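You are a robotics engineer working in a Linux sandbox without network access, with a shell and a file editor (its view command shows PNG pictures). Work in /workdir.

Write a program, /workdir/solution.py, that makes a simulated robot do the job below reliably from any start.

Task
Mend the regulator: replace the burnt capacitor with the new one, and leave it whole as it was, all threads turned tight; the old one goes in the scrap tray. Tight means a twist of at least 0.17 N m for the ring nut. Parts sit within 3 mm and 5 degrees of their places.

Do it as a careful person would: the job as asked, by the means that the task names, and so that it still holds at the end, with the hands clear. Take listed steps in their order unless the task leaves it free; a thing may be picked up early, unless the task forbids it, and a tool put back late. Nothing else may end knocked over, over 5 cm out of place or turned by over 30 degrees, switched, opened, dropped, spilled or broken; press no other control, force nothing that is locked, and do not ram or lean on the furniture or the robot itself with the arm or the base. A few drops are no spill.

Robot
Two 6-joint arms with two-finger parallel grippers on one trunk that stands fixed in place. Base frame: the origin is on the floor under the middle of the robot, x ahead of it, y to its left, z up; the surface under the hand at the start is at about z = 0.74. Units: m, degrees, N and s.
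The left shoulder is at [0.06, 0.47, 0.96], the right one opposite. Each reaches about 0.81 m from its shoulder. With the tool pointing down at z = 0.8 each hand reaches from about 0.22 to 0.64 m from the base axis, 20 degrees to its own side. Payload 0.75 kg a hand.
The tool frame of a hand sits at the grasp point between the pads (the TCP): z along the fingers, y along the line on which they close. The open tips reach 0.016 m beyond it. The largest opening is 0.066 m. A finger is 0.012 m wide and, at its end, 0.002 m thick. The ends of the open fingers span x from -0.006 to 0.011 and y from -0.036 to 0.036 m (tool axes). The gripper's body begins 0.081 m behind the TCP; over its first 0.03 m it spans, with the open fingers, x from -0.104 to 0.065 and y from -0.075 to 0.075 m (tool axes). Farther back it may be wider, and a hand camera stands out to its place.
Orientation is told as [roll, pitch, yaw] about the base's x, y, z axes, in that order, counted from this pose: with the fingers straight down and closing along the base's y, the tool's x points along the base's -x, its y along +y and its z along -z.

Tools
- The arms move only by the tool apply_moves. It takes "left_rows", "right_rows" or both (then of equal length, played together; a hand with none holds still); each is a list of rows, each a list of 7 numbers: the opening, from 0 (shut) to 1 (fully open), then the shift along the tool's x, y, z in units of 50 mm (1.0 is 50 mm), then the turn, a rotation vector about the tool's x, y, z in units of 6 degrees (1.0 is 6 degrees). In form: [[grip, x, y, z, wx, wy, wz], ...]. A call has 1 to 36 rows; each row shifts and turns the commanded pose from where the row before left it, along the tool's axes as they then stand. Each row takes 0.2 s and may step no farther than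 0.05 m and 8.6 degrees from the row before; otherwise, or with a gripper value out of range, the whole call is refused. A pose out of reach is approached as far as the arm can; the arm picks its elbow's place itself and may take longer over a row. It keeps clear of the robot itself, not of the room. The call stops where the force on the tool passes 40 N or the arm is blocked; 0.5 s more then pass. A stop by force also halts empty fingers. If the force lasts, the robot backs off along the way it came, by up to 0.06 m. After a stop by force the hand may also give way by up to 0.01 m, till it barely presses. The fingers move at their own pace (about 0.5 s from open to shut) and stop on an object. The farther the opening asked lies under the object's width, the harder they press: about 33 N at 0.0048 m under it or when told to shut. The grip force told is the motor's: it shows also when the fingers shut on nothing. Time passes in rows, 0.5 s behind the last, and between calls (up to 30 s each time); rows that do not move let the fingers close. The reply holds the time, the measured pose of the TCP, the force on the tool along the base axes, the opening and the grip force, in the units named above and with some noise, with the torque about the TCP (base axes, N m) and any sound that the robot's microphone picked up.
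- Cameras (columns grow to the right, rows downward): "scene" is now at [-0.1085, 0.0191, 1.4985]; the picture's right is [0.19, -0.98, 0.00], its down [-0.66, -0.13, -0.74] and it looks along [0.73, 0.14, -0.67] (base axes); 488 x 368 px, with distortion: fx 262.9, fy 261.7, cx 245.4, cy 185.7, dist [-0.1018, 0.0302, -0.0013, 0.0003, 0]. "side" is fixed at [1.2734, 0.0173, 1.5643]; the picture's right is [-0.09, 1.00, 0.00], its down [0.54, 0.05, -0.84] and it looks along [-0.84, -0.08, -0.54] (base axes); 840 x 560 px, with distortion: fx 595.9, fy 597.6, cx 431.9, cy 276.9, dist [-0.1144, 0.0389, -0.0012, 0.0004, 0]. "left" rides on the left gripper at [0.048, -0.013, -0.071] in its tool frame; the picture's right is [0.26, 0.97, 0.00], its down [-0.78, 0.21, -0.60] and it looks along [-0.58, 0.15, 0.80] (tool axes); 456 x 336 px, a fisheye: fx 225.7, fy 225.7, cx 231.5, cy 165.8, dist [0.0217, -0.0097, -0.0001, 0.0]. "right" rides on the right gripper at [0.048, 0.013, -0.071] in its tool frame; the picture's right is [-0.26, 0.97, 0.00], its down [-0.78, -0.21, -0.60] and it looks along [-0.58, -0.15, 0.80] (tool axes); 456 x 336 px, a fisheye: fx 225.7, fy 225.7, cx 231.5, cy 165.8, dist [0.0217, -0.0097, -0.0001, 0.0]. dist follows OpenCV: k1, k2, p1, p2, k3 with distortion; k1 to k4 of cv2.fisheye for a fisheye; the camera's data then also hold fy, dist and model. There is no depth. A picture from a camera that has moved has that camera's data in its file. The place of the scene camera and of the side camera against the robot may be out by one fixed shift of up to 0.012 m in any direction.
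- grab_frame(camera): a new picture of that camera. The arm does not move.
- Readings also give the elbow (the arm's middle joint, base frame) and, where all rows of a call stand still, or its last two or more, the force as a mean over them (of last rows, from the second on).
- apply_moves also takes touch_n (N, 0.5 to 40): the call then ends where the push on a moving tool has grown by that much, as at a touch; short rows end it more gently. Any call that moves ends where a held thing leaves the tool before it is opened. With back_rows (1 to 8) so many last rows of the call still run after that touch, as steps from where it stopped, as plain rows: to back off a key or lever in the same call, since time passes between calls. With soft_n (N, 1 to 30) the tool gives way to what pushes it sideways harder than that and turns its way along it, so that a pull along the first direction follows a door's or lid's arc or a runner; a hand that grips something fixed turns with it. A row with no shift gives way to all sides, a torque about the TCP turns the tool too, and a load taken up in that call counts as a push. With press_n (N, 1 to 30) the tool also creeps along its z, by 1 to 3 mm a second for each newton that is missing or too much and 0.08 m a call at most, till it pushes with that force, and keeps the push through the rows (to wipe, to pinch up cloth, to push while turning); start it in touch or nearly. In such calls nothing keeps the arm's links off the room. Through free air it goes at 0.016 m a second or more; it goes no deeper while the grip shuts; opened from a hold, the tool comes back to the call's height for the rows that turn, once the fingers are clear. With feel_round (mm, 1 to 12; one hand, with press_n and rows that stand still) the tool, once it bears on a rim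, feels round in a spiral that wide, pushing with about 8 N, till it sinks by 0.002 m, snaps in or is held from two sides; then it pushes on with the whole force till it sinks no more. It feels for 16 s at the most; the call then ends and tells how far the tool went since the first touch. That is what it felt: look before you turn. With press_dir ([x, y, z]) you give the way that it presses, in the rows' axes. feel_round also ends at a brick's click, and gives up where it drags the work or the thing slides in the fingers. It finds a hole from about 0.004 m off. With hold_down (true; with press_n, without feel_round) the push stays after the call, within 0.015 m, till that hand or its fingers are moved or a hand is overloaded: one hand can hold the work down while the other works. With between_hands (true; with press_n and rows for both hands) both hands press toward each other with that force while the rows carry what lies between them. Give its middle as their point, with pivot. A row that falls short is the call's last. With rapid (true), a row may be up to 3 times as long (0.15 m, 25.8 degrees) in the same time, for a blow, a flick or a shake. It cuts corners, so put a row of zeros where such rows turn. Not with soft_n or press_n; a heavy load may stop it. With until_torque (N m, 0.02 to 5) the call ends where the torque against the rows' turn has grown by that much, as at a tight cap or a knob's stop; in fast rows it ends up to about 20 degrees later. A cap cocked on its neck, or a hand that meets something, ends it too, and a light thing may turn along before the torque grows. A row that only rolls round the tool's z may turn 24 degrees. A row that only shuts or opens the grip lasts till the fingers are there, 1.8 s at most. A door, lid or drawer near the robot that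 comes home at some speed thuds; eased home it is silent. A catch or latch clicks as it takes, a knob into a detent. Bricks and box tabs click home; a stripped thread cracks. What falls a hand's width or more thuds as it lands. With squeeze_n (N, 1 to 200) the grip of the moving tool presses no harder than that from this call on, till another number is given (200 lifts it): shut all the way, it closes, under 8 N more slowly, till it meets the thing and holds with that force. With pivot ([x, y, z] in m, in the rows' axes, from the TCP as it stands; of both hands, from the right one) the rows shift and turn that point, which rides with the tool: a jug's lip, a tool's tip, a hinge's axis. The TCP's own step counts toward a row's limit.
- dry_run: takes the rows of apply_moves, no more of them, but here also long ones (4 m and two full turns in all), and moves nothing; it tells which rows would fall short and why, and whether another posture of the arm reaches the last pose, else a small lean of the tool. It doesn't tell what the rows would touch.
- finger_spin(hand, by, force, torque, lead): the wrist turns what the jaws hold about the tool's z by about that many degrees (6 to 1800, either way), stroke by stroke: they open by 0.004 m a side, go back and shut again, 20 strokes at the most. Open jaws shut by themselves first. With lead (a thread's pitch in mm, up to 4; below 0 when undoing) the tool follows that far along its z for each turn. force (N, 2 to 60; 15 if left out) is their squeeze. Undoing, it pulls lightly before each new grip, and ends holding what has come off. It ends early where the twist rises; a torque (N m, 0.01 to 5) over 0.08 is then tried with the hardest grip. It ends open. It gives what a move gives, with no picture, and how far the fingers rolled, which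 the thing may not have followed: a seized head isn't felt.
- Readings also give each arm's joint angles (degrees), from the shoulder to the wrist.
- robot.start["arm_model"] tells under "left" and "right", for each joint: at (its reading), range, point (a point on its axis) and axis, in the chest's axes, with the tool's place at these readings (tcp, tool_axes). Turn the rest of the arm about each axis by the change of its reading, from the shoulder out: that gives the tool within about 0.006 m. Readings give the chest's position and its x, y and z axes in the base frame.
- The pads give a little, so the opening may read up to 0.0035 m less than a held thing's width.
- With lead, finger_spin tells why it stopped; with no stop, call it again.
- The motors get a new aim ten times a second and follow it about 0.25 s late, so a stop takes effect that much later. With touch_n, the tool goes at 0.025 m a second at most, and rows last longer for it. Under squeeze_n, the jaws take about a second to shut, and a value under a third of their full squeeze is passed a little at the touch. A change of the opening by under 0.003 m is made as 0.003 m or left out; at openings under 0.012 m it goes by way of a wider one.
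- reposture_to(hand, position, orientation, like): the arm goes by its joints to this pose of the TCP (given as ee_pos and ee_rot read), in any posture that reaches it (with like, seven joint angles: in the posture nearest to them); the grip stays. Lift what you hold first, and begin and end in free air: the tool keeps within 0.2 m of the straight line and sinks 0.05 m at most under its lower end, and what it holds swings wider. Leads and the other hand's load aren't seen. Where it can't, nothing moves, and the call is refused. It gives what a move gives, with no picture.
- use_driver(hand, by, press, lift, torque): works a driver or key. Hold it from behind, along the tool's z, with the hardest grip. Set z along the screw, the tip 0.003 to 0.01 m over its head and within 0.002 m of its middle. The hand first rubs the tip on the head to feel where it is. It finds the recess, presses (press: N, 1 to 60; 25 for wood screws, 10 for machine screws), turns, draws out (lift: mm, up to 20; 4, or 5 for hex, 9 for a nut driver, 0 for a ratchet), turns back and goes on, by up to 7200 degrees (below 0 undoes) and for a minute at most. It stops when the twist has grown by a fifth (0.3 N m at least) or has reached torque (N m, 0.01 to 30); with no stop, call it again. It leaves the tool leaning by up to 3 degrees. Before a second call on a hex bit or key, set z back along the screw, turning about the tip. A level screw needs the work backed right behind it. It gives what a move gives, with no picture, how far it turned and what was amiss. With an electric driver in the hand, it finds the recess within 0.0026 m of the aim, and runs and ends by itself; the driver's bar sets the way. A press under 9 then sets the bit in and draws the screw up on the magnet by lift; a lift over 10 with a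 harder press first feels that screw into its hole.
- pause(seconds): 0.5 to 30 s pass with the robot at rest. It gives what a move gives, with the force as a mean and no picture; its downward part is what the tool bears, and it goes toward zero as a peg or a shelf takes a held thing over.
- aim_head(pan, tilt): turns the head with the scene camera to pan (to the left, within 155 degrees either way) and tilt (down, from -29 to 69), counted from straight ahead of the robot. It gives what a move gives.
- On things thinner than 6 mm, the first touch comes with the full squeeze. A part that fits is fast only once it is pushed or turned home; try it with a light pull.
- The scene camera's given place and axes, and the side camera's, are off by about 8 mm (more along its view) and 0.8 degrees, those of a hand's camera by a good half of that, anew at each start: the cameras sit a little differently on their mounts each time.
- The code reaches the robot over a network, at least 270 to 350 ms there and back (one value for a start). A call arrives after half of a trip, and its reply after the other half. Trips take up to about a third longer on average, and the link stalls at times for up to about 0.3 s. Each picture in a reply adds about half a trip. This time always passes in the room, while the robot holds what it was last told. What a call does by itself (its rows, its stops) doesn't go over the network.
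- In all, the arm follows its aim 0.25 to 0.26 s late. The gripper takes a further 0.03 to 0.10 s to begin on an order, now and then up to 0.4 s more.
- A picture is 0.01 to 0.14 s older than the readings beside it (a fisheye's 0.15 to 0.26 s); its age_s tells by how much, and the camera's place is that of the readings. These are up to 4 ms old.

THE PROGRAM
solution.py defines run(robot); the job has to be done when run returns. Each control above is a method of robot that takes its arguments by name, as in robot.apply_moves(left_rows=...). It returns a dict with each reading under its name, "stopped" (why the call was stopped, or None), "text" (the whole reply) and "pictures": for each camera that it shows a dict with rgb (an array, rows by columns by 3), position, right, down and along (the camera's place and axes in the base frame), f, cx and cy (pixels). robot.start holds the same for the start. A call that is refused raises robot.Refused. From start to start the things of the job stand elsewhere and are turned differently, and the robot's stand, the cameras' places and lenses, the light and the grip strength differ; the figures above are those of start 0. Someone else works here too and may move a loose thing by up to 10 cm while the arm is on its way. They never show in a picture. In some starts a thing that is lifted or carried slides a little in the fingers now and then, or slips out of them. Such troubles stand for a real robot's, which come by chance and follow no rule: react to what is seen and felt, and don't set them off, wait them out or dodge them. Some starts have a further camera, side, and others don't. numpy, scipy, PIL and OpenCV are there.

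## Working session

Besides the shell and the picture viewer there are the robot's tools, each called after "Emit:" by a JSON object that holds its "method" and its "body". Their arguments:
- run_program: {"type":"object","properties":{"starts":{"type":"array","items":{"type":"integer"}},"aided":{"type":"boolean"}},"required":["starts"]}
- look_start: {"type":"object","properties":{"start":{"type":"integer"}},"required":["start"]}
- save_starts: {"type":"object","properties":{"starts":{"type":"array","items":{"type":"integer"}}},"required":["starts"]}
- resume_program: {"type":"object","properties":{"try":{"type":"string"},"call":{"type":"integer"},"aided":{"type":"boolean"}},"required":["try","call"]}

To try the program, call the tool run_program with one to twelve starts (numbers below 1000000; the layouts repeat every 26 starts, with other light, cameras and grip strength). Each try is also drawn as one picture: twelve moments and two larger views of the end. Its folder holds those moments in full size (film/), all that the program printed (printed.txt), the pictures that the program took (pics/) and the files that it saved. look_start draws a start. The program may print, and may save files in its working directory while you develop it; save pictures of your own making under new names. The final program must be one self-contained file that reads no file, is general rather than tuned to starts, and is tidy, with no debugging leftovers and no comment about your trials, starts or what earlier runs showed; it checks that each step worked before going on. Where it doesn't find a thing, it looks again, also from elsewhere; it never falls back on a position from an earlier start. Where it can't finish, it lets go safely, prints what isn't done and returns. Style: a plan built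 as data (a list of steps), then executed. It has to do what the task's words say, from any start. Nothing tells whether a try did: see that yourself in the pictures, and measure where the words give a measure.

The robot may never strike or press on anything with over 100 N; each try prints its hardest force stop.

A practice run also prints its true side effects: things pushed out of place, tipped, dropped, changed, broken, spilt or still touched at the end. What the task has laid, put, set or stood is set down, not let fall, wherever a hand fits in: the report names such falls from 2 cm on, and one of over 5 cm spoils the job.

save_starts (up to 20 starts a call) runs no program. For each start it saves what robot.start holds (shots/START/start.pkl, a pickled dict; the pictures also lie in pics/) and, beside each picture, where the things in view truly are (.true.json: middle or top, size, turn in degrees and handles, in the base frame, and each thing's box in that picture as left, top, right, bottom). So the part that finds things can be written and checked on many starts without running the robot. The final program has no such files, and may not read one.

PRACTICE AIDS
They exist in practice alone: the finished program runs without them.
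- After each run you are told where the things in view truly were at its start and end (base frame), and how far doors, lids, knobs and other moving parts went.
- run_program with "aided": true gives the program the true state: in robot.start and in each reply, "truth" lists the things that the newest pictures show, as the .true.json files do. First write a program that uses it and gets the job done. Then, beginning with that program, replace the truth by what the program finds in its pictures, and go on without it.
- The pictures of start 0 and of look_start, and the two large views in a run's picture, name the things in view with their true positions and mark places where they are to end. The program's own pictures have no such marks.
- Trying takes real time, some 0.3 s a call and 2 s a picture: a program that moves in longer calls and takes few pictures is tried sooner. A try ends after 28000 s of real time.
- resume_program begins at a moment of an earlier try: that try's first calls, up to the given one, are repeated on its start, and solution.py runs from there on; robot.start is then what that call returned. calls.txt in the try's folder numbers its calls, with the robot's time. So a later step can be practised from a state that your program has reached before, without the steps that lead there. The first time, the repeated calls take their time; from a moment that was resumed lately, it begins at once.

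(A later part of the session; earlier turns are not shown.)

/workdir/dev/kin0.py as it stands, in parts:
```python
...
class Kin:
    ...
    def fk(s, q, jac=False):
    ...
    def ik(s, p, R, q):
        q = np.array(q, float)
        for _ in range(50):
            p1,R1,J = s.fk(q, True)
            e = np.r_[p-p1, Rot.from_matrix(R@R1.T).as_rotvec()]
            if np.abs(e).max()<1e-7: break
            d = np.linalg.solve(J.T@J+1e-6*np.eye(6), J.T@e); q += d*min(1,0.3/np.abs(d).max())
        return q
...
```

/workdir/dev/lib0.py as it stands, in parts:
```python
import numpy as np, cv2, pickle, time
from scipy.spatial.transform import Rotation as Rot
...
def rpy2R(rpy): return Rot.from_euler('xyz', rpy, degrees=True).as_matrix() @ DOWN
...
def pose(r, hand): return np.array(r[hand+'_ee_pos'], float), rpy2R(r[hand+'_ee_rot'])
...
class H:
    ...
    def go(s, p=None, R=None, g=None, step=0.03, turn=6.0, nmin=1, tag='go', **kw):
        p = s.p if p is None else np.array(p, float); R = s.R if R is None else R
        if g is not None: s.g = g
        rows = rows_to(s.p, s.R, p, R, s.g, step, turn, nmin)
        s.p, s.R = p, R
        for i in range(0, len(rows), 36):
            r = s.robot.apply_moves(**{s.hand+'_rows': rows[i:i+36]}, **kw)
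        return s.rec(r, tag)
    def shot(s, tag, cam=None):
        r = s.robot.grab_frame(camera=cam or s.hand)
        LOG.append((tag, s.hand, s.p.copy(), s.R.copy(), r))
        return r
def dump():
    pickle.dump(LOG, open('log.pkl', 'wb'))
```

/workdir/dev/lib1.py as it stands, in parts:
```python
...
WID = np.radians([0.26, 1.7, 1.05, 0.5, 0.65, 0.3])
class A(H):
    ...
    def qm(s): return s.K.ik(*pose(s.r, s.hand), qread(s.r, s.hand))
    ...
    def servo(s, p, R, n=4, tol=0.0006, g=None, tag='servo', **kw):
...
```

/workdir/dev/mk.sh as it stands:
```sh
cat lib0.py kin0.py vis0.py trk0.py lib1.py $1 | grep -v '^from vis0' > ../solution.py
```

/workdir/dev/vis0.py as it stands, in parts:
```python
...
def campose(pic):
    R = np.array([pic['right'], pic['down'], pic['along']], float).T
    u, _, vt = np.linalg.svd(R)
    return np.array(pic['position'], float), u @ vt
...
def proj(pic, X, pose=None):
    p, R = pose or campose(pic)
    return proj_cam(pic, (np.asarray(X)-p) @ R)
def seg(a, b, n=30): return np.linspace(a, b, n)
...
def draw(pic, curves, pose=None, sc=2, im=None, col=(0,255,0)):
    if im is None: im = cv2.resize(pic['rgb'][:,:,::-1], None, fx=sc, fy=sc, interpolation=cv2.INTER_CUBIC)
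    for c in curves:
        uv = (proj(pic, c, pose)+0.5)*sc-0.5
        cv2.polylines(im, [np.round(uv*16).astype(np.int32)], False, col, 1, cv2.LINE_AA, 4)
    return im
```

Emit:
{"method": "run_program", "body": {"starts": [6,1,8], "aided": true}}

```text
start 6: the program ran to its end; ended at 38 s after 34 calls; force stops 0; side effects: none; picture: runs/006_start6/film.png
truly, at the start (base frame, m): regulator cover middle [0.542, 0.215, 0.79], turned -90.0 degrees; new capacitor middle [0.527, 0.075, 0.781], turned -90.0 degrees; ring nut middle [0.542, 0.185, 0.81], turned -90.0 degrees; speed knob middle [0.542, 0.185, 0.825], turned -90.0 degrees; scrap tray top [0.542, -0.02, 0.768], turned -90.0 degrees; scrap tray middle [0.542, -0.02, 0.776], turned -90.0 degrees; regulator base middle [0.542, 0.215, 0.795], turned -90.0 degrees; brown job board middle [0.627, 0.215, 0.755], turned -90.0 degrees
truly, at the end (base frame, m): regulator cover middle [0.542, 0.215, 0.79], turned -90.0 degrees; new capacitor middle [0.527, 0.075, 0.781], turned -90.0 degrees; speed knob middle [0.542, 0.185, 0.825], turned -90.0 degrees; scrap tray top [0.542, -0.02, 0.768], turned -90.0 degrees; regulator base middle [0.542, 0.215, 0.795], turned -90.0 degrees; brown job board middle [0.627, 0.215, 0.755], turned -90.0 degrees; scrap tray middle [0.542, -0.02, 0.776], turned -90.0 degrees
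.7, -3.0, 4.5] T=[0.15, 0.23, -0.02] w=0.0661 gf=0.1 stop=None
[servo] t=4.2 true [ 300.2 -250.4 1003.5] [ 0.6 -0.6 -0.3] c-m=[-1.2 -1.9  1.4] F=[8.8, 7.3, 2.3] T=[-0.26, 0.16, 0.03] w=0.0661 gf=0.0 stop=None
[servo] t=6.0 true [300.7 251.6 875. ] [ 0.8 15.8  0.7] c-m=[-3.8 -0.2 -5.3] F=[-0.2, -0.4, 5.1] T=[0.24, 0.2, -0.06] w=0.0661 gf=0.0 stop=None
[servo] t=7.8 true [ 297.6 -248.6  877.6] [ 0.1 15.5  0.2] c-m=[-1.1 -3.3 -5. ] F=[1.3, 1.4, 3.7] T=[-0.2, 0.22, 0.06] w=0.0661 gf=0.1 stop=None
[go] t=9.3 true [300.5 251.4 873.7] [ 0.8 15.9  0.8] c-m=[-3.6 -0.  -4. ] F=[-0.4, 1.1, 3.0] T=[0.23, 0.19, -0.05] w=0.0661 gf=0.0 stop=None
[go] t=11.3 true [ 297.4 -248.9  876.5] [ 0.  15.6  0.1] c-m=[-0.9 -3.  -3.9] F=[0.3, 0.2, 4.1] T=[-0.17, 0.16, 0.09] w=0.0661 gf=0.0 stop=None
[go] t=13.2 true [300.1 251.3 873.4] [ 0.7 16.1  0.6] c-m=[-3.2  0.1 -3.7] F=[-2.5, 1.4, 2.6] T=[0.02, -0.19, -0.06] w=0.0528 gf=0.0 stop=None
[go] t=15.4 true [ 296.6 -249.   876. ] [ 0.1 15.8  0.2] c-m=[-0.1 -2.9 -3.4] F=[-1.3, -2.0, 2.1] T=[-0.01, -0.17, 0.01] w=0.0528 gf=0.0 stop=None
[go] t=17.6 true [300.1 251.6 873.1] [ 0.6 16.1  0.6] c-m=[-3.2 -0.2 -3.4] F=[-0.1, -0.9, 3.8] T=[0.15, 0.25, -0.04] w=0.0399 gf=0.1 stop=None
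[go] t=19.7 true [ 297.  -249.2  875.2] [ 0.1 15.9  0.2] c-m=[-0.5 -2.7 -2.6] F=[0.1, 0.1, 2.6] T=[-0.09, 0.13, 0.03] w=0.0399 gf=0.0 stop=None
[go] t=21.8 true [300.  251.8 872.6] [ 0.6 16.1  0.6] c-m=[-3.1 -0.4 -2.9] F=[0.6, 0.3, 2.0] T=[0.12, 0.16, -0.01] w=0.0301 gf=0.0 stop=None
[go] t=24.1 true [ 296.9 -249.4  874.9] [ 0.  15.9  0.2] c-m=[-0.4 -2.5 -2.3] F=[0.3, 0.9, 2.4] T=[-0.1, 0.14, 0.03] w=0.0301 gf=0.1 stop=None
[go] t=26.2 true [299.8 252.  872.3] [ 0.6 16.1  0.5] c-m=[-2.9 -0.6 -2.6] F=[0.3, -0.6, 2.2] T=[0.14, 0.11, 0.0] w=0.0199 gf=0.2 stop=None
[go] t=28.4 true [ 296.9 -249.7  874.7] [-0.  16.   0.1] c-m=[-0.4 -2.2 -2.1] F=[-1.8, -0.9, 2.2] T=[-0.11, 0.12, 0.03] w=0.0199 gf=0.1 stop=None
[go] t=30.6 true [299.7 252.2 872.1] [ 0.7 16.2  0.5] c-m=[-2.8 -0.8 -2.4] F=[0.3, -0.7, 2.1] T=[0.12, 0.15, -0.02] w=0.0101 gf=0.0 stop=None
[go] t=32.8 true [ 296.9 -249.7  874.6] [-0.  16.   0.1] c-m=[-0.4 -2.2 -2. ] F=[-2.6, -1.3, 2.4] T=[-0.1, 0.13, 0.02] w=0.0101 gf=0.0 stop=None
[go] t=34.7 true [299.5 252.3 871.9] [ 0.7 16.2  0.5] c-m=[-2.6 -0.9 -2.2] F=[0.1, -0.1, 0.3] T=[-0.02, -0.12, 0.0] w=0.0 gf=25.8 stop=None
[go] t=36.8 true [ 297.  -249.6  874.5] [-0.  16.   0.1] c-m=[-0.5 -2.3 -1.9] F=[-2.3, -1.3, 0.1] T=[0.03, -0.12, 0.0] w=0.0 gf=25.7 stop=None

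start 1: the program ran to its end; ended at 36 s after 34 calls; force stops 0; side effects: none; picture: runs/006_start1/film.png
truly, at the start (base frame, m): regulator cover middle [0.442, 0.015, 0.79], turned -90.0 degrees; new capacitor middle [0.427, -0.125, 0.781], turned -90.0 degrees; ring nut middle [0.442, -0.015, 0.81], turned -90.0 degrees; speed knob middle [0.442, -0.015, 0.825], turned -90.0 degrees; scrap tray top [0.442, -0.22, 0.768], turned -90.0 degrees; scrap tray middle [0.442, -0.22, 0.776], turned -90.0 degrees; regulator base middle [0.442, 0.015, 0.795], turned -90.0 degrees; brown job board middle [0.527, 0.015, 0.755], turned -90.0 degrees
truly, at the end (base frame, m): regulator cover middle [0.442, 0.015, 0.79], turned -90.0 degrees; new capacitor middle [0.427, -0.125, 0.781], turned -90.0 degrees; ring nut middle [0.442, -0.015, 0.81], turned -90.0 degrees; speed knob middle [0.442, -0.015, 0.825], turned -90.0 degrees; scrap tray top [0.442, -0.22, 0.768], turned -90.0 degrees; scrap tray middle [0.442, -0.22, 0.776], turned -90.0 degrees; regulator base middle [0.442, 0.015, 0.795], turned -90.0 degrees; brown job board middle [0.527, 0.015, 0.755], turned -90.0 degrees; folded blue shorts middle [0.408, -0.35, 0.498], turned -89.0 degrees; plywood board middle [0.412, -0.345, 0.469], turned -90.0 degrees
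-1.1  1.4  0.8] F=[7.7, -8.0, 3.1] T=[0.22, 0.12, 0.0] w=0.066 gf=0.2 stop=None
[servo] t=3.5 true [ 300.1 -250.1 1003.7] [ 0.5 -0.8  0.1] c-m=[-0.9 -2.4  1.2] F=[7.8, 7.3, 2.5] T=[-0.04, 0.22, -0.06] w=0.066 gf=0.1 stop=None
[servo] t=5.3 true [296.9 249.4 877.3] [ 0.4 15.8  0.6] c-m=[-0.8  1.8 -5.5] F=[0.7, -0.4, 3.7] T=[0.25, 0.21, -0.06] w=0.066 gf=0.1 stop=None
[servo] t=7.1 true [ 298.5 -250.7  876.8] [-0.3 15.6 -0.2] c-m=[-1.7 -1.5 -4.3] F=[0.2, -0.9, 3.7] T=[-0.17, 0.19, 0.08] w=0.066 gf=0.0 stop=None
[go] t=8.5 true [296.5 249.4 876. ] [ 0.5 16.   0.6] c-m=[-0.4  1.8 -4.2] F=[-1.3, 0.5, 4.1] T=[0.2, 0.22, -0.03] w=0.066 gf=0.2 stop=None
[go] t=10.5 true [ 298.  -251.   875.8] [-0.3 15.8 -0.3] c-m=[-1.2 -1.2 -3.3] F=[1.1, 0.1, 2.5] T=[-0.2, 0.16, 0.11] w=0.066 gf=0.1 stop=None
[go] t=12.5 true [296.7 249.4 875.5] [ 0.4 15.9  0.6] c-m=[-0.6  1.8 -3.7] F=[1.0, -1.6, 3.3] T=[0.22, 0.2, -0.04] w=0.053 gf=0.0 stop=None
[go] t=14.4 true [ 297.6 -250.8  875.4] [-0.2 15.9 -0.1] c-m=[-0.8 -1.4 -2.9] F=[-1.6, -0.7, 2.1] T=[-0.03, -0.16, 0.06] w=0.053 gf=0.1 stop=None
[go] t=16.3 true [296.  249.5 875.3] [ 0.4 16.2  0.5] c-m=[ 0.1  1.7 -3.5] F=[1.1, -1.0, 2.7] T=[0.18, 0.25, -0.05] w=0.04 gf=0.0 stop=None
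[go] t=18.4 true [ 297.4 -251.3  875.3] [-0.3 16.1 -0.1] c-m=[-0.6 -0.9 -2.8] F=[1.4, 0.7, 2.3] T=[-0.12, 0.19, 0.02] w=0.04 gf=0.1 stop=None
[go] t=20.3 true [295.9 249.7 875. ] [ 0.4 16.2  0.6] c-m=[ 0.2  1.5 -3.2] F=[-0.5, 0.3, 2.6] T=[0.13, 0.14, -0.06] w=0.03 gf=0.1 stop=None
[go] t=22.2 true [ 297.2 -251.5  875.2] [-0.3 16.1 -0.2] c-m=[-0.4 -0.7 -2.7] F=[-1.3, -1.3, 2.4] T=[-0.07, 0.16, 0.03] w=0.03 gf=0.1 stop=None
[go] t=24.3 true [295.8 249.9 874.8] [ 0.4 16.2  0.5] c-m=[ 0.3  1.3 -3. ] F=[-2.5, 2.0, 2.0] T=[0.08, 0.05, -0.01] w=0.02 gf=0.0 stop=None
[go] t=26.4 true [ 297.2 -251.5  875. ] [-0.3 16.1 -0.2] c-m=[-0.4 -0.7 -2.5] F=[-2.0, -1.1, 2.7] T=[-0.07, 0.16, 0.03] w=0.02 gf=0.1 stop=None
[go] t=28.5 true [296.1 249.9 874.5] [ 0.4 16.2  0.5] c-m=[ 0.   1.3 -2.7] F=[-2.2, 0.9, 2.1] T=[0.07, 0.07, -0.01] w=0.01 gf=0.0 stop=None
[go] t=30.6 true [ 297.4 -251.6  874.6] [-0.3 16.1 -0.2] c-m=[-0.6 -0.6 -2.1] F=[-0.6, -0.8, 2.4] T=[-0.14, 0.12, 0.02] w=0.01 gf=0.0 stop=None
[go] t=32.7 true [296.1 250.  874.4] [ 0.4 16.2  0.5] c-m=[ 0.   1.2 -2.6] F=[0.2, -0.1, 0.5] T=[0.0, -0.09, 0.04] w=0.0 gf=26.1 stop=None
[go] t=34.8 true [ 297.4 -251.6  874.4] [-0.3 16.1 -0.2] c-m=[-0.6 -0.6 -1.9] F=[-1.3, -1.2, 0.0] T=[0.09, -0.11, -0.01] w=0.0 gf=25.7 stop=None

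start 8: the program ran to its end; ended at 36 s after 34 calls; force stops 0; side effects: none; picture: runs/006_start8/film.png
truly, at the start (base frame, m): regulator cover middle [0.542, 0.165, 0.79], turned -90.0 degrees; new capacitor middle [0.527, 0.025, 0.781], turned -90.0 degrees; speed knob middle [0.542, 0.135, 0.825], turned -90.0 degrees; scrap tray top [0.542, -0.07, 0.768], turned -90.0 degrees; scrap tray middle [0.542, -0.07, 0.776], turned -90.0 degrees; regulator base middle [0.542, 0.165, 0.795], turned -90.0 degrees; brown job board middle [0.627, 0.165, 0.755], turned -90.0 degrees
truly, at the end (base frame, m): regulator cover middle [0.542, 0.165, 0.79], turned -90.0 degrees; new capacitor middle [0.527, 0.025, 0.781], turned -90.0 degrees; speed knob middle [0.542, 0.135, 0.825], turned -90.0 degrees; scrap tray top [0.542, -0.07, 0.768], turned -90.0 degrees; regulator base middle [0.542, 0.165, 0.795], turned -90.0 degrees; scrap tray middle [0.542, -0.07, 0.776], turned -90.0 degrees; brown job board middle [0.627, 0.165, 0.755], turned -90.0 degrees
 F=[8.2, -7.3, 0.9] T=[0.25, 0.16, 0.02] w=0.066 gf=0.1 stop=None
[servo] t=3.9 true [ 299.2 -250.7 1003.4] [ 0.8 -0.8  0. ] c-m=[-0.5 -1.2  1.6] F=[8.6, 8.1, 2.1] T=[-0.3, 0.17, -0.03] w=0.066 gf=0.0 stop=None
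[servo] t=5.7 true [300.5 251.4 878. ] [ 0.2 15.4  0.3] c-m=[-1.7  1.1 -4.7] F=[1.1, -1.9, 4.2] T=[0.26, 0.24, -0.04] w=0.066 gf=0.2 stop=None
[servo] t=7.5 true [ 297.7 -249.8  876.5] [-0.3 16.1 -0.2] c-m=[-0.2 -1.7 -4.2] F=[-0.8, -1.7, 4.8] T=[-0.24, 0.29, 0.1] w=0.066 gf=0.1 stop=None
[go] t=8.9 true [300.2 251.5 876.2] [ 0.2 15.4  0.4] c-m=[-1.4  1.  -2.9] F=[-0.1, 0.6, 3.7] T=[0.19, 0.19, -0.06] w=0.066 gf=0.0 stop=None
[go] t=10.7 true [ 297.4 -249.9  876. ] [-0.2 16.1 -0.2] c-m=[ 0.1 -1.6 -3.7] F=[-0.1, -0.2, 3.1] T=[-0.26, 0.18, 0.12] w=0.066 gf=0.1 stop=None
[go] t=12.8 true [299.7 251.5 875.7] [ 0.1 15.7  0.4] c-m=[-0.9  1.  -2.4] F=[-5.0, 2.6, 1.6] T=[-0.05, -0.32, 0.03] w=0.053 gf=0.1 stop=None
[go] t=14.8 true [ 297.3 -250.   875.5] [-0.2 16.2 -0.2] c-m=[ 0.2 -1.5 -3.2] F=[0.0, -0.4, 3.7] T=[-0.22, 0.26, 0.04] w=0.053 gf=0.1 stop=None
[go] t=16.8 true [299.7 251.6 875.5] [ 0.2 15.7  0.4] c-m=[-0.9  0.9 -2.2] F=[0.9, -0.6, 2.5] T=[0.03, 0.14, 0.01] w=0.04 gf=0.0 stop=None
[go] t=18.9 true [ 297.4 -250.   875. ] [-0.3 16.2 -0.2] c-m=[ 0.1 -1.5 -2.7] F=[-1.0, -1.0, 2.8] T=[-0.11, 0.03, 0.03] w=0.04 gf=0.1 stop=None
[go] t=20.9 true [299.5 251.8 875.2] [ 0.2 15.8  0.4] c-m=[-0.7  0.7 -1.9] F=[-0.1, 0.6, 1.4] T=[0.08, 0.08, -0.01] w=0.0301 gf=0.0 stop=None
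[go] t=22.9 true [ 297.4 -249.9  874.9] [-0.3 16.2 -0.3] c-m=[ 0.1 -1.6 -2.6] F=[-5.2, -4.0, 2.3] T=[-0.02, -0.06, 0.0] w=0.0301 gf=0.0 stop=None
[go] t=24.9 true [299.5 251.9 875. ] [ 0.2 15.8  0.4] c-m=[-0.7  0.6 -1.7] F=[-1.9, 1.7, 2.0] T=[0.07, 0.08, -0.01] w=0.0201 gf=0.0 stop=None
[go] t=26.8 true [ 297.5 -249.9  874.8] [-0.3 16.2 -0.3] c-m=[ 0.  -1.6 -2.5] F=[-0.6, 0.7, 2.5] T=[-0.07, 0.05, 0.01] w=0.0201 gf=0.1 stop=None
[go] t=28.8 true [299.6 251.9 874.8] [ 0.2 15.8  0.4] c-m=[-0.8  0.6 -1.5] F=[-1.3, 1.2, 1.7] T=[0.05, 0.05, 0.0] w=0.0099 gf=0.1 stop=None
[go] t=30.9 true [ 297.2 -250.3  874.4] [-0.3 16.3 -0.3] c-m=[ 0.3 -1.2 -2.1] F=[-1.4, 0.0, 1.7] T=[-0.07, 0.04, 0.04] w=0.0099 gf=0.1 stop=None
[go] t=32.7 true [299.6 251.9 874.7] [ 0.2 15.8  0.4] c-m=[-0.8  0.6 -1.4] F=[-1.1, 1.7, 1.7] T=[0.05, 0.07, -0.04] w=0.0 gf=25.3 stop=None
[go] t=34.7 true [ 297.2 -250.3  874.3] [-0.3 16.3 -0.3] c-m=[ 0.3 -1.2 -2. ] F=[-5.1, -4.0, 1.9] T=[-0.04, -0.05, -0.02] w=0.0 gf=25.6 stop=None
```

```bash
cd /workdir/dev; sed -i 's/^import numpy as np, cv2, pickle, time$/import numpy as np, cv2, pickle, time\nimport builtins\ndef print(*a, **k):\n    with open("dbg.txt", "a") as f: builtins.print(*a, **k, file=f)/' lib0.py; cat > t4.py <<'EOF'
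from vis0 import *
L = pickle.load(open('../runs/006_start8/log.pkl','rb'))
P = {(l[0],c):p for l in L for c,p in l[4].get('pictures',{}).items()}
def up(p,sc=2,g=0.6): return cv2.resize(((p['rgb'][:,:,::-1]/255.)**g*255).astype(np.uint8),None,fx=sc,fy=sc,interpolation=cv2.INTER_CUBIC)
a=np.hstack([up(P['open1.00','left']),up(P['open0.45','left'])])
side=P['scene','side'] if ('scene','side') in P else P['side','side']
cur=[seg([x,-0.3,0.74],[x,0.3,0.74]) for x in (0.1,0.2,0.3,0.4)]+[seg([0.1,0,0.74],[0.45,0,0.74])]
sc=draw(P['scene','scene'],cur,sc=2)[:672,:912]; sd=draw(side,cur,sc=1.2)[:672,:912]
cv2.imwrite('../v/a.png',np.vstack([a,np.hstack([sc,sd])]))
EOF
python3 t4.py
```

```text
(no output)
```

View /workdir/v/a.png

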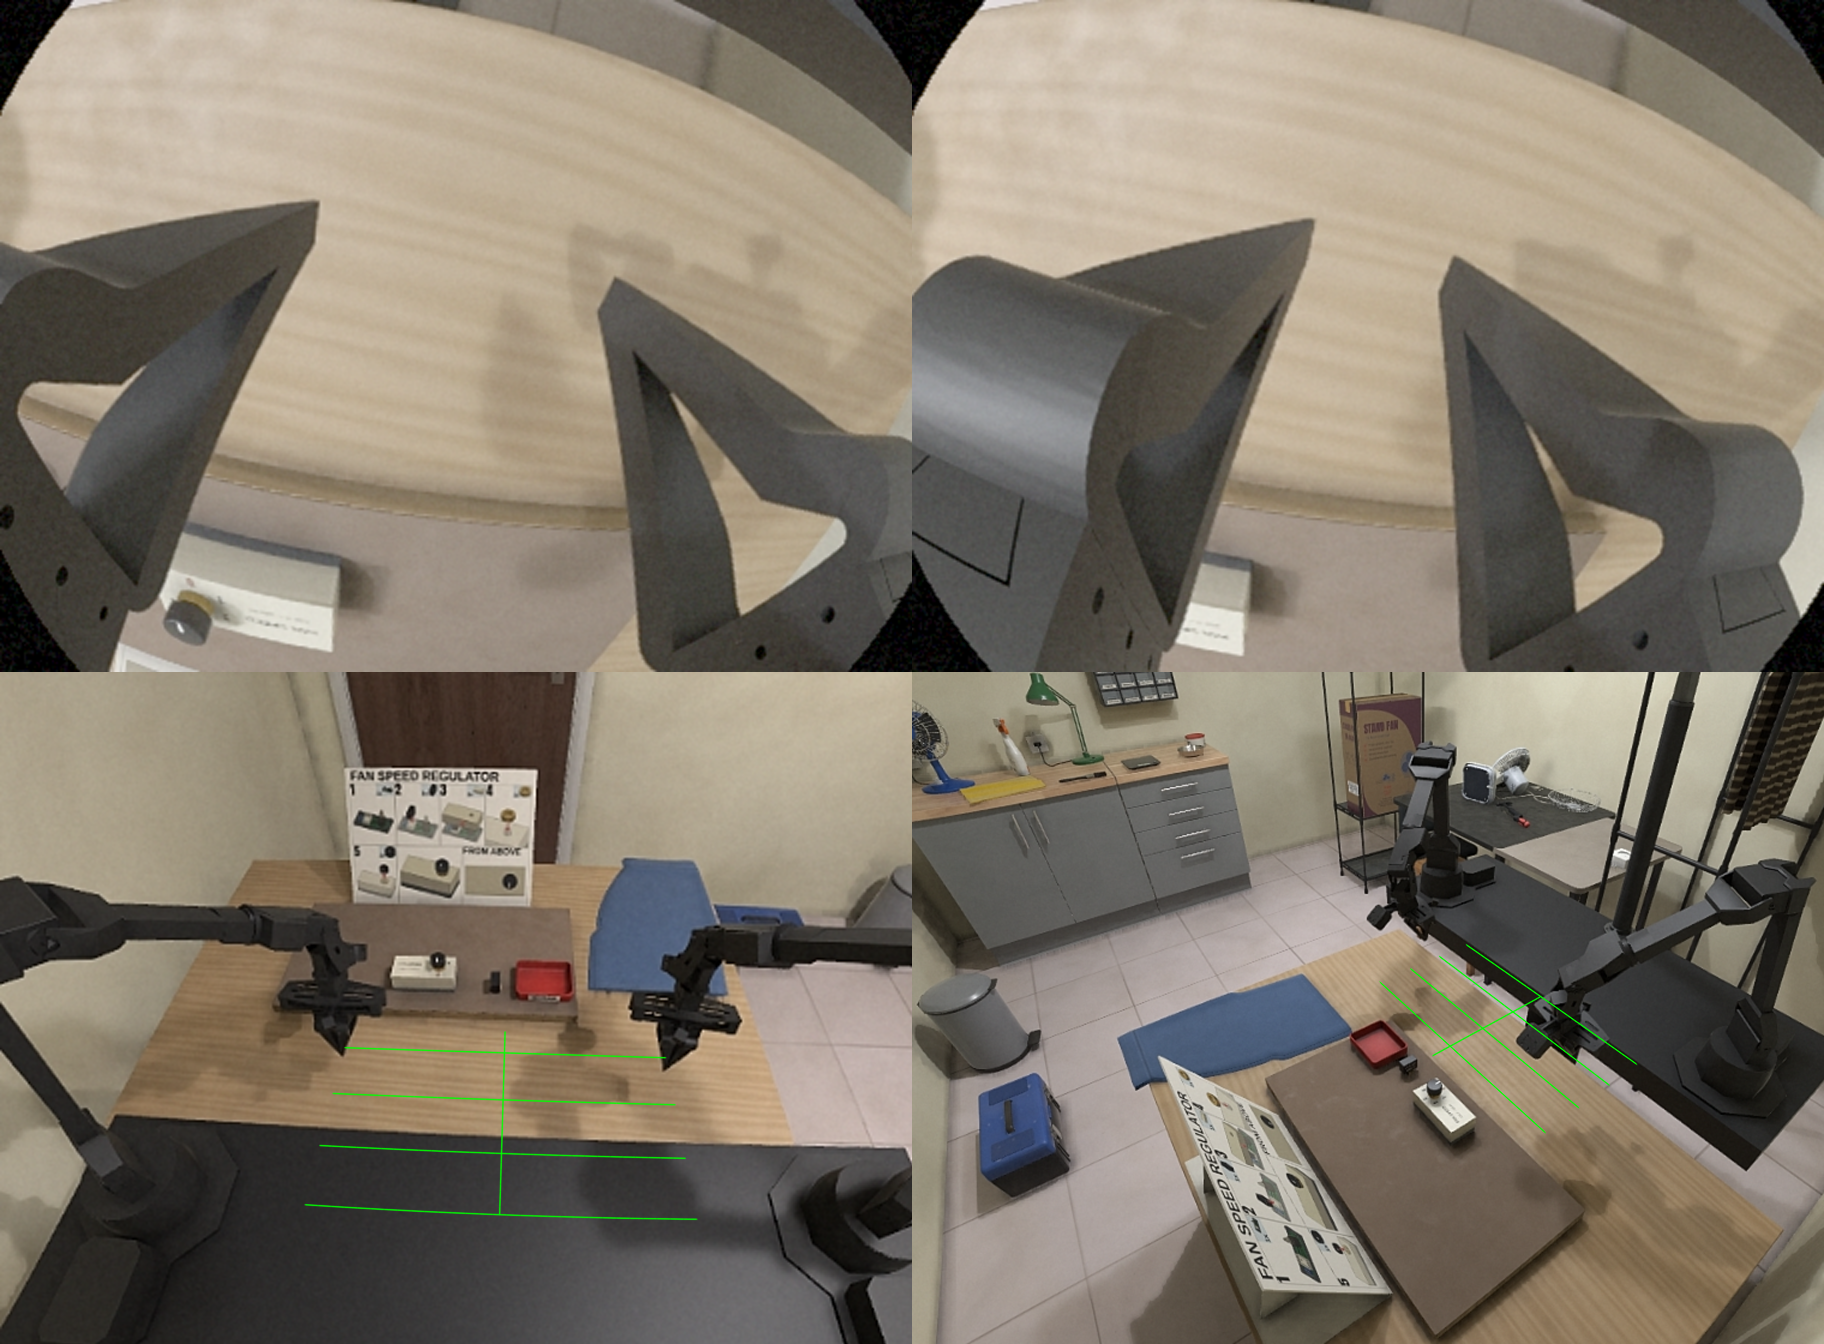

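```bash
cd /workdir/dev; cat > fing.py <<'EOF'
from vis0 import *
from lib0 import pose
from scipy.optimize import least_squares
from scipy.sparse import lil_matrix
np.set_printoptions(suppress=True, linewidth=200, precision=2)
def mount(r, hand, pic):
    p,R = pose(r,hand); c,C = campose(pic); return R.T@(c-p), R.T@C
obs=[]; cams={}
M={'left':[], 'right':[]}
for s in range(26):
    d=pickle.load(open(f'../shots/{s}/start.pkl','rb'))
    for h in M:
        M[h].append(mount(d,h,d['pictures'][h])); obs.append(((s,h),d['pictures'][h],d[h+'_width']))
NOM={h:(np.mean([m[0] for m in M[h]],0), Rot.from_matrix([m[1] for m in M[h]]).mean().as_matrix()) for h in M}
for h in M: print(h, NOM[h][0]*1000, np.std([m[0] for m in M[h]],0)*1000, NOM[h][1].T.round(4).tolist())
for s in (6,1,8):
    L=pickle.load(open(f'../runs/006_start{s}/log.pkl','rb'))
    for i,l in enumerate(L):
        if l[0].startswith('open') and float(l[0][4:])>0.4: obs.append(((s,l[1]), l[4]['pictures'][l[1]], L[i-1][4][l[1]+'_width']))
keys=sorted({o[0] for o in obs})
# A,B,C (3 each), D xy, E xy ; mm, y from the pad plane
m0=np.array([-6,0,16, 6,0,16, 6,2,16, -20,0, 18,18.])
def lines(m):
    A,B,C=m[0:3],m[3:6],m[6:9]; D=np.r_[m[9:11],-40]; E=np.r_[m[11:13],-15]
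    return [(D,A,24),(A,B,5),(C,E,14)]
def samples(m,w):
    P=[];T=[];S=[]
    for sg in (-1,1):
        for a,b,n in lines(m):
            L=np.linalg.norm(b-a); t=np.linspace(2/L,1-2/L,n) if n>5 else np.linspace(0.25,0.75,n)
            p=(a+t[:,None]*(b-a))/1000; p[:,1]+=w/2; d=np.tile((b-a)/L,(n,1))
            P.append(p*[1,sg,1]); T.append(d*[1,sg,1]); S.append(np.full(n,sg))
    return np.vstack(P),np.vstack(T),np.concatenate(S)
def cam(k,x): 
    p,R=NOM[k[1]]; return p+x[:3]/1000, R@Rot.from_rotvec(np.radians(x[3:])).as_matrix()
def search(pic,P,T,S,ps,rng):
    uv=proj(pic,P,ps); t=proj(pic,P+T*1e-4,ps)-uv; t/=np.linalg.norm(t,axis=1,keepdims=True)
    n=np.c_[-t[:,1],t[:,0]]*S[:,None]
    g=pic['rgb'].astype(np.float32).max(2); g=cv2.GaussianBlur(g,(0,0),0.7)
    s=np.arange(-rng-3,rng+3.01,0.25); q=uv[:,None]+s[None,:,None]*n[:,None]
    pr=map_coordinates(g,[q[...,1],q[...,0]],order=1,mode='nearest')
    # n points out of the finger
    gr=(pr[:,8:]-pr[:,:-8]); ins=np.pad(pr,((0,0),(8,0)),mode='edge')[:,:gr.shape[1]]
    sc=gr*np.clip((100-ins)/30,0.01,1); s=s[4:-4]
    i=np.clip(sc.argmax(1),3,len(s)-4); a=np.arange(len(i))
    g0,g1,g2=gr[a,i-2],gr[a,i],gr[a,i+2]
    off=s[i]+0.5*np.clip(0.5*(g0-g2)/np.minimum(g0-2*g1+g2,-1e-9),-1,1)
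    return uv+off[:,None]*n,n,np.clip(sc[a,i]/25,0,1)
if __name__=='__main__':
    m=m0.copy(); X=np.zeros((len(keys),6))
    ims=[draw(o[1],[samples(m,o[2])[0]],cam(o[0],X[0])) for o in obs[:2]]
    for rng in (25,16,10,5,3):
        data=[]
        for k,pic,w in obs:
            P,T,S=samples(m,w); data.append(search(pic,P,T,-S*SG,cam(k,X[keys.index(k)]),rng) if (SG:=1) else 0)
        def res(x):
            m=x[:13]; X=x[13:].reshape(-1,6); out=[]
            for (k,pic,w),(tg,n,wt) in zip(obs,data):
                r=((proj(pic,samples(m,w)[0],cam(k,X[keys.index(k)]))-tg)*n).sum(1)/(0.12*rng)
                out.append(wt*np.sign(r)*np.sqrt(np.log1p(r*r)))
            return np.concatenate(out+[(X/[2.5,2.5,4,.4,.4,.4]).ravel(),[(m[1]-m[4])*5,(m[2]-m[5])*1,(m[8]-m[5])*2,(m[6]-m[3])*2,(m[7]-m[4]-1.5)*2]])
        x=np.r_[m,X.ravel()]; nr=len(res(x)); Sp=lil_matrix((nr,len(x))); n=len(data[0][0])
        Sp[:n*len(obs),:13]=1; Sp[-5:,:13]=1
        for i,o in enumerate(obs): j=13+6*keys.index(o[0]); Sp[i*n:(i+1)*n,j:j+6]=1
        for i in range(6*len(keys)): Sp[n*len(obs)+i,13+i]=1
        x=least_squares(res,x,jac_sparsity=Sp,max_nfev=15,x_scale='jac').x; m=x[:13]; X=x[13:].reshape(-1,6)
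        print(rng,m,X.std(0),X.mean(0),np.median(abs(res(x)))*0.12*rng)
    pickle.dump((m,keys,X,NOM),open('fing.pkl','wb'))
    for k in [(0,'left'),(0,'right'),(1,'left'),(1,'right'),(8,'left'),(8,'right')]: print(k,X[keys.index(k)])
    ims+=[draw(o[1],[samples(m,o[2])[0]],cam(o[0],X[keys.index(o[0])])) for o in (obs[1],obs[-2])]
    cv2.imwrite('../v/a.png', np.vstack([np.hstack(ims[:2]),np.hstack(ims[2:])]))
EOF
time python3 fing.py
```

```text
left [ 47.84 -12.74 -70.76] [0.46 0.33 0.58] [[0.2557, 0.9668, -0.0005], [-0.776, 0.2049, -0.5965], [-0.5766, 0.1529, 0.8026]]
right [ 47.84  12.86 -69.7 ] [0.98 1.2  0.23] [[-0.2562, 0.9666, -0.0002], [-0.7757, -0.2057, -0.5966], [-0.5768, -0.1527, 0.8025]]
25 [ -1.45   0.21  14.32   9.05  -0.15  16.14   8.97   1.63  16.   -21.4    5.62  14.2   18.65] [3.56 2.32 4.27 0.09 0.29 0.4 ] [-0.    0.41  0.24 -0.    0.04 -0.03] 0.3147332168689548
16 [ -0.77  -0.07  16.2    8.98  -0.01  15.94   8.89   1.83  16.12 -21.09   5.58  15.09  15.46] [3.36 2.68 5.62 0.12 0.14 0.23] [-0.    0.44  0.03  0.01  0.04  0.02] 0.13594440141059477
10 [ -0.9   -0.02  16.02   8.75   0.06  16.11   8.75   2.03  16.32 -21.05   5.56  15.08  15.52] [3.39 2.69 5.63 0.16 0.18 0.26] [0.   0.41 0.05 0.01 0.06 0.03] 0.11423776783665497
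5 [ -0.88  -0.03  16.02   8.72   0.08  16.15   8.72   2.09  16.38 -21.07   5.57  15.13  15.4 ] [3.4  2.73 5.65 0.23 0.24 0.29] [-0.    0.38  0.08  0.    0.08  0.03] 0.10349738556815163
3 [ -0.86  -0.04  15.94   8.71   0.08  16.09   8.71   2.13  16.32 -21.08   5.58  15.14  15.32] [3.41 2.74 5.65 0.26 0.27 0.29] [-0.    0.37  0.04 -0.    0.08  0.03] 0.09824282224757663
(0, 'left') [-1.21  2.65 -1.8   0.16  0.55 -0.33]
(0, 'right') [ 1.78 -0.81 -2.55  0.16 -0.03 -0.1 ]
(1, 'left') [ 0.87  1.31  0.73 -0.08 -0.1   0.35]
(1, 'right') [ 4.05  3.5  -4.18  0.21  0.53  0.1 ]
(8, 'left') [-1.81  0.65  0.39  0.29  0.16 -0.67]
(8, 'right') [ 1.4  -3.59 -4.87 -0.17 -0.01  0.08]
real	0m12.050s
user	0m12.104s
sys	0m0.104s
```

View /workdir/v/a.png

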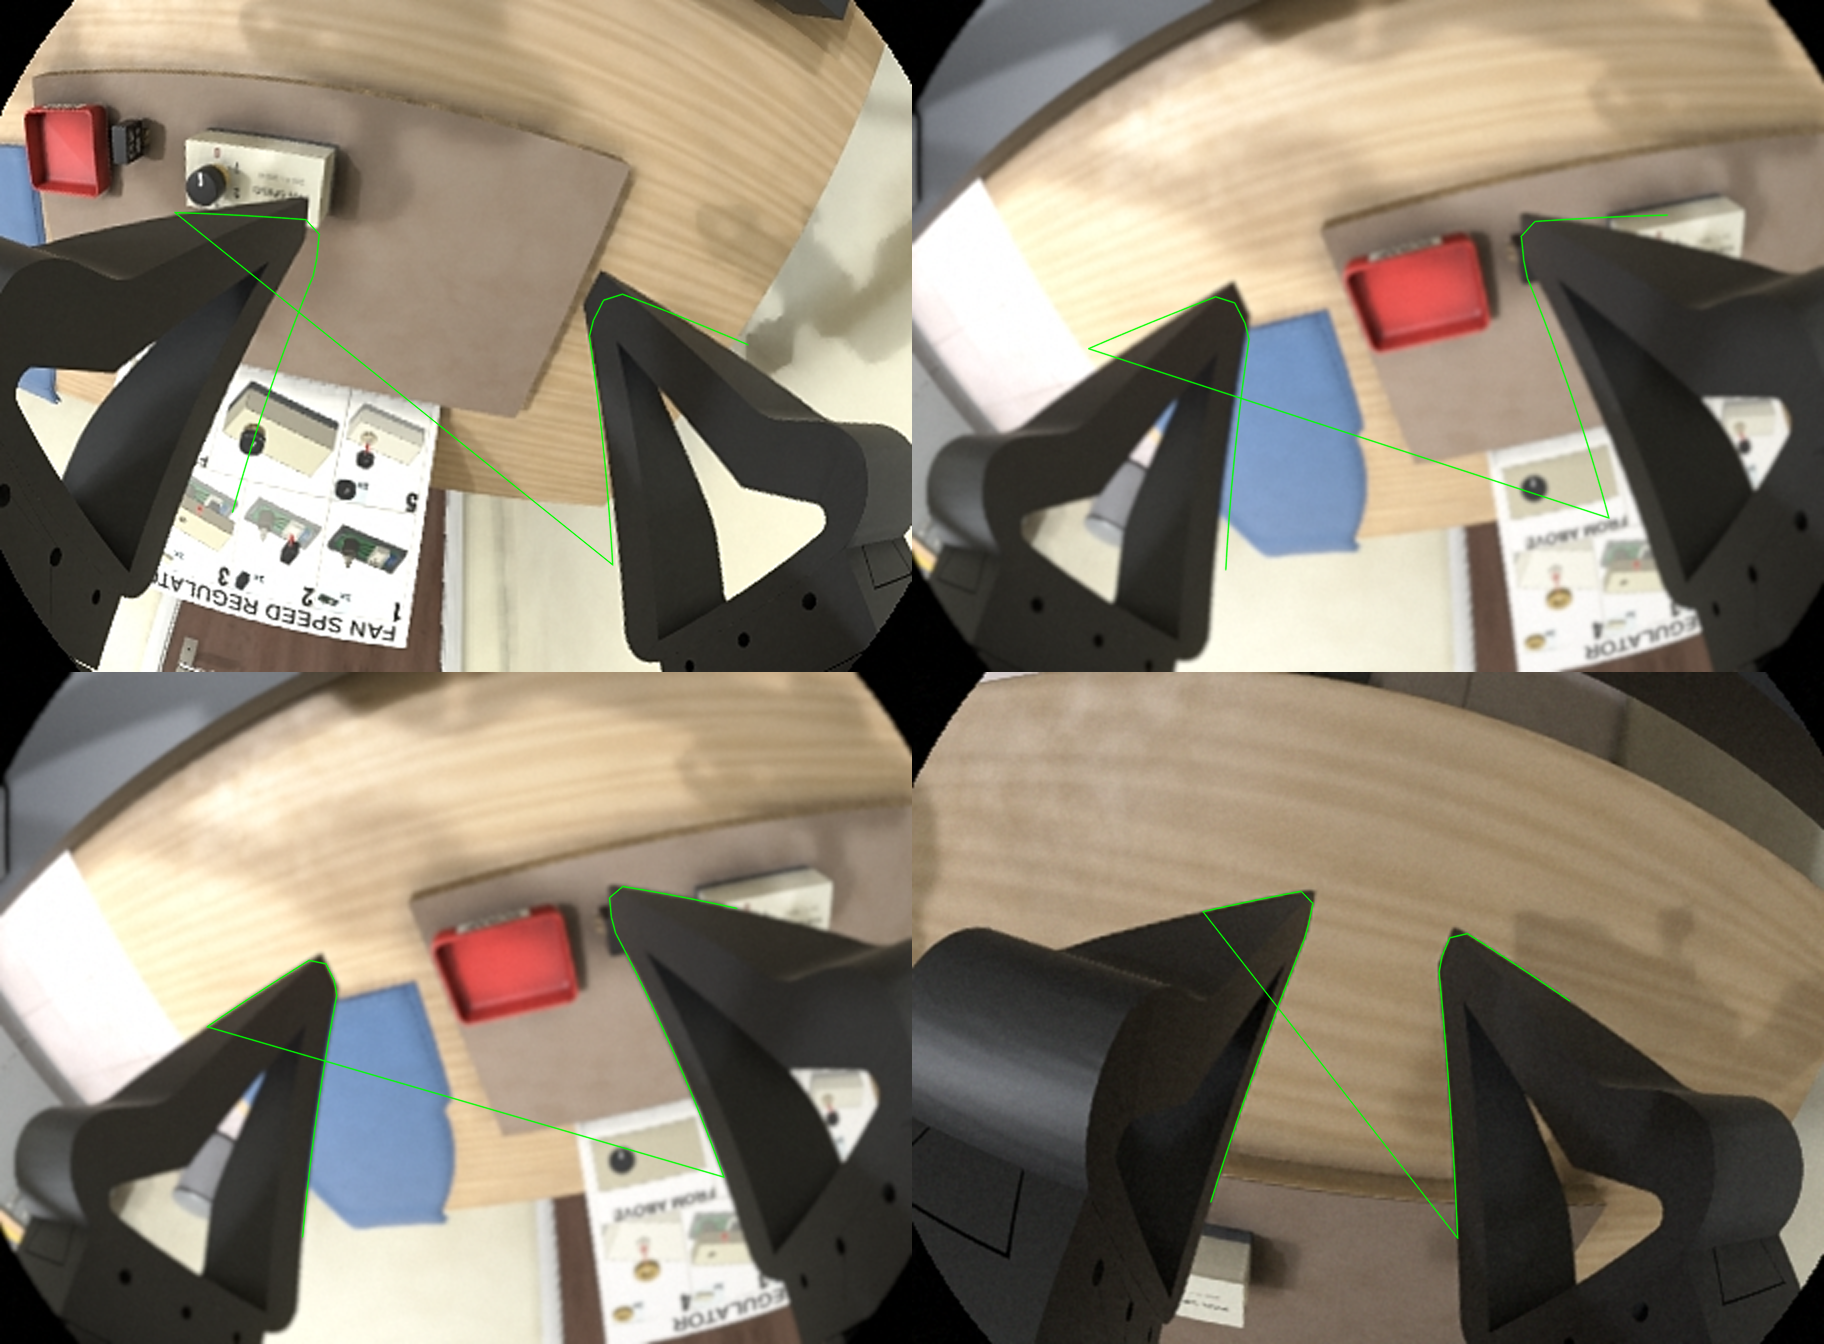

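```bash
cd /workdir/dev; cat > e5.py <<'EOF'
def run(robot):
    rng = np.random.default_rng(1)
    L = A(robot, 'left'); R = A(robot, 'right'); D = rpy2R([0,0,0])
    cov = [t for t in robot.start['truth'] if t['name']=='regulator cover'][0]['centre']
    try:
        L.servo([0.33,0.30,1.0], D, n=1); R.servo([0.31,-0.25,0.95], D, n=1)
        R.servo([0.31,-0.06,0.82], D, n=1)
        q0 = R.K.ik(R.p, R.R, R.qm()); q = q0.copy()
        for i in range(45):
            q = q + rng.normal(size=6)*WID*rng.choice([0.15,0.4,1.0]) - 0.1*(q-q0)
            R.go(*R.K.fk(q), tag='id')
        for p, rpy in [([0.31,-0.06,0.86],[0,0,0]),([0.31,-0.06,0.89],[0,0,0]),([0.31,-0.06,0.86],[0,0,0]),([0.33,-0.06,0.86],[0,0,0]),([0.31,-0.06,0.86],[0,0,0]),([0.31,-0.04,0.86],[0,0,0]),([0.31,-0.06,0.86],[0,0,0]),
                       ([0.31,-0.06,0.86],[0,0,45]),([0.31,-0.06,0.86],[0,0,90]),([0.31,-0.06,0.86],[0,0,0]),([0.35,0,0.88],[30,0,90]),([0.40,0,0.9],[0,-30,0]),([0.40,-0.1,0.92],[0,0,30]),([0.31,-0.25,0.95],[0,0,0])]:
            R.servo(p, rpy2R(rpy), n=1, tag='pose'); R.go(nmin=1, tag='pose'); R.shot('cal')
        X,Y = cov[:2]
        for p, rpy in [([X-0.04,Y+0.05,0.92],[0,0,0]),([X-0.04,Y+0.05,0.87],[0,0,0]),([X-0.04,Y+0.05,0.87],[0,0,-45]),([X,Y+0.05,0.87],[0,0,-90]),([X,Y+0.02,0.86],[-30,0,-90]),([X,Y+0.02,0.86],[-45,0,-90]),([0.31,0.05,0.86],[-45,0,-90]),([0.31,0.0,0.86],[0,0,0]),([0.35,0.05,0.86],[0,-30,0])]:
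            L.servo(p, rpy2R(rpy), n=1, tag='pose'); L.go(nmin=1, tag='pose'); L.shot('cal')
    finally:
        dump()
EOF
sh mk.sh e5.py
```

```text
(no output)
```

Emit:
{"method": "run_program", "body": {"starts": [0,4,9,10], "aided": true}}

```text
start 0: the program ran to its end; ended at 137 s after 117 calls; force stops 0; side effects: regulator base tipped; regulator base was pushed out of place; picture: runs/007_start0/film.png
truly, at the start (base frame, m): regulator cover middle [0.442, 0.215, 0.79], turned -90.0 degrees; new capacitor middle [0.427, 0.075, 0.781], turned -90.0 degrees; ring nut middle [0.442, 0.185, 0.81], turned -90.0 degrees; speed knob middle [0.442, 0.185, 0.825], turned -90.0 degrees; scrap tray top [0.442, -0.02, 0.768], turned -90.0 degrees; scrap tray middle [0.442, -0.02, 0.776], turned -90.0 degrees; regulator base middle [0.442, 0.215, 0.795], turned -90.0 degrees; brown job board middle [0.527, 0.215, 0.755], turned -90.0 degrees
truly, at the end (base frame, m): regulator cover middle [0.295, 0.088, 0.769], turned -97.0 degrees; new capacitor middle [0.426, 0.071, 0.781], turned -70.0 degrees; ring nut middle [0.272, 0.06, 0.769], turned -97.0 degrees; speed knob middle [0.257, 0.062, 0.769], turned -97.0 degrees; scrap tray top [0.442, -0.02, 0.768], turned -90.0 degrees; regulator base middle [0.291, 0.088, 0.769], turned -97.0 degrees; scrap tray middle [0.442, -0.02, 0.776], turned -90.0 degrees; brown job board middle [0.527, 0.215, 0.755], turned -90.0 degrees; blue work shorts middle [0.69, -0.297, 0.744], its own corners (two of the hem, then the upper outer ends) [[0.454, -0.113, 0.742], [0.453, -0.124, 0.748], [0.931, -0.242, 0.747], [0.931, -0.238, 0.738]], the middle of its top edge [0.93, -0.437, 0.74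], 53% lying open

start 4: the program ran to its end; ended at 140 s after 117 calls; force stops 0; side effects: regulator base was pushed out of place; picture: runs/007_start4/film.png
truly, at the start (base frame, m): regulator cover middle [0.442, 0.115, 0.79], turned -90.0 degrees; new capacitor middle [0.427, -0.025, 0.781], turned -90.0 degrees; speed knob middle [0.442, 0.085, 0.825], turned -90.0 degrees; scrap tray top [0.442, -0.12, 0.768], turned -90.0 degrees; scrap tray middle [0.442, -0.12, 0.776], turned -90.0 degrees; regulator base middle [0.442, 0.115, 0.795], turned -90.0 degrees; brown job board middle [0.527, 0.115, 0.755], turned -90.0 degrees
truly, at the end (base frame, m): regulator cover middle [0.39, 0.047, 0.79], turned -104.0 degrees; new capacitor middle [0.427, -0.025, 0.781], turned -90.0 degrees; ring nut middle [0.382, 0.018, 0.81], turned -104.0 degrees; speed knob middle [0.382, 0.018, 0.825], turned -104.0 degrees; scrap tray top [0.442, -0.12, 0.768], turned -90.0 degrees; regulator base middle [0.39, 0.047, 0.795], turned -104.0 degrees; scrap tray middle [0.442, -0.12, 0.776], turned -90.0 degrees; brown job board middle [0.527, 0.115, 0.755], turned -90.0 degrees; leaflet middle [0.806, 0.089, 0.873], turned -90.0 degrees

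start 9: the program ran to its end; ended at 141 s after 117 calls; force stops 0; side effects: none; picture: runs/007_start9/film.png
truly, at the start (base frame, m): regulator cover middle [0.492, 0.115, 0.79], turned -90.0 degrees; new capacitor middle [0.477, -0.025, 0.781], turned -90.0 degrees; speed knob middle [0.492, 0.085, 0.825], turned -90.0 degrees; scrap tray top [0.492, -0.12, 0.768], turned -90.0 degrees; regulator base middle [0.492, 0.115, 0.795], turned -90.0 degrees; scrap tray middle [0.492, -0.12, 0.776], turned -90.0 degrees; brown job board middle [0.577, 0.115, 0.755], turned -90.0 degrees
truly, at the end (base frame, m): regulator cover middle [0.492, 0.115, 0.79], turned -90.0 degrees; new capacitor middle [0.477, -0.025, 0.781], turned -90.0 degrees; ring nut middle [0.492, 0.085, 0.81], turned -90.0 degrees; speed knob middle [0.492, 0.085, 0.825], turned -90.0 degrees; scrap tray top [0.492, -0.12, 0.768], turned -90.0 degrees; regulator base middle [0.492, 0.115, 0.795], turned -90.0 degrees; scrap tray middle [0.492, -0.12, 0.776], turned -90.0 degrees; brown job board middle [0.577, 0.115, 0.755], turned -90.0 degrees

start 10: the program ran to its end; ended at 137 s after 117 calls; force stops 0; side effects: none; picture: runs/007_start10/film.png
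truly, at the start (base frame, m): regulator cover middle [0.442, 0.065, 0.79], turned -90.0 degrees; new capacitor middle [0.427, -0.075, 0.781], turned -90.0 degrees; speed knob middle [0.442, 0.035, 0.825], turned -90.0 degrees; scrap tray top [0.442, -0.17, 0.768], turned -90.0 degrees; scrap tray middle [0.442, -0.17, 0.776], turned -90.0 degrees; regulator base middle [0.442, 0.065, 0.795], turned -90.0 degrees; brown job board middle [0.527, 0.065, 0.755], turned -90.0 degrees
truly, at the end (base frame, m): regulator cover middle [0.442, 0.065, 0.79], turned -90.0 degrees; new capacitor middle [0.427, -0.075, 0.781], turned -90.0 degrees; ring nut middle [0.442, 0.035, 0.81], turned -90.0 degrees; speed knob middle [0.442, 0.035, 0.825], turned -90.0 degrees; scrap tray top [0.442, -0.17, 0.768], turned -90.0 degrees; regulator base middle [0.442, 0.065, 0.795], turned -90.0 degrees; brown job board middle [0.527, 0.065, 0.755], turned -90.0 degrees; scrap tray middle [0.442, -0.17, 0.776], turned -90.0 degrees; leaflet middle [0.797, 0.065, 0.873], turned -90.0 degrees
```

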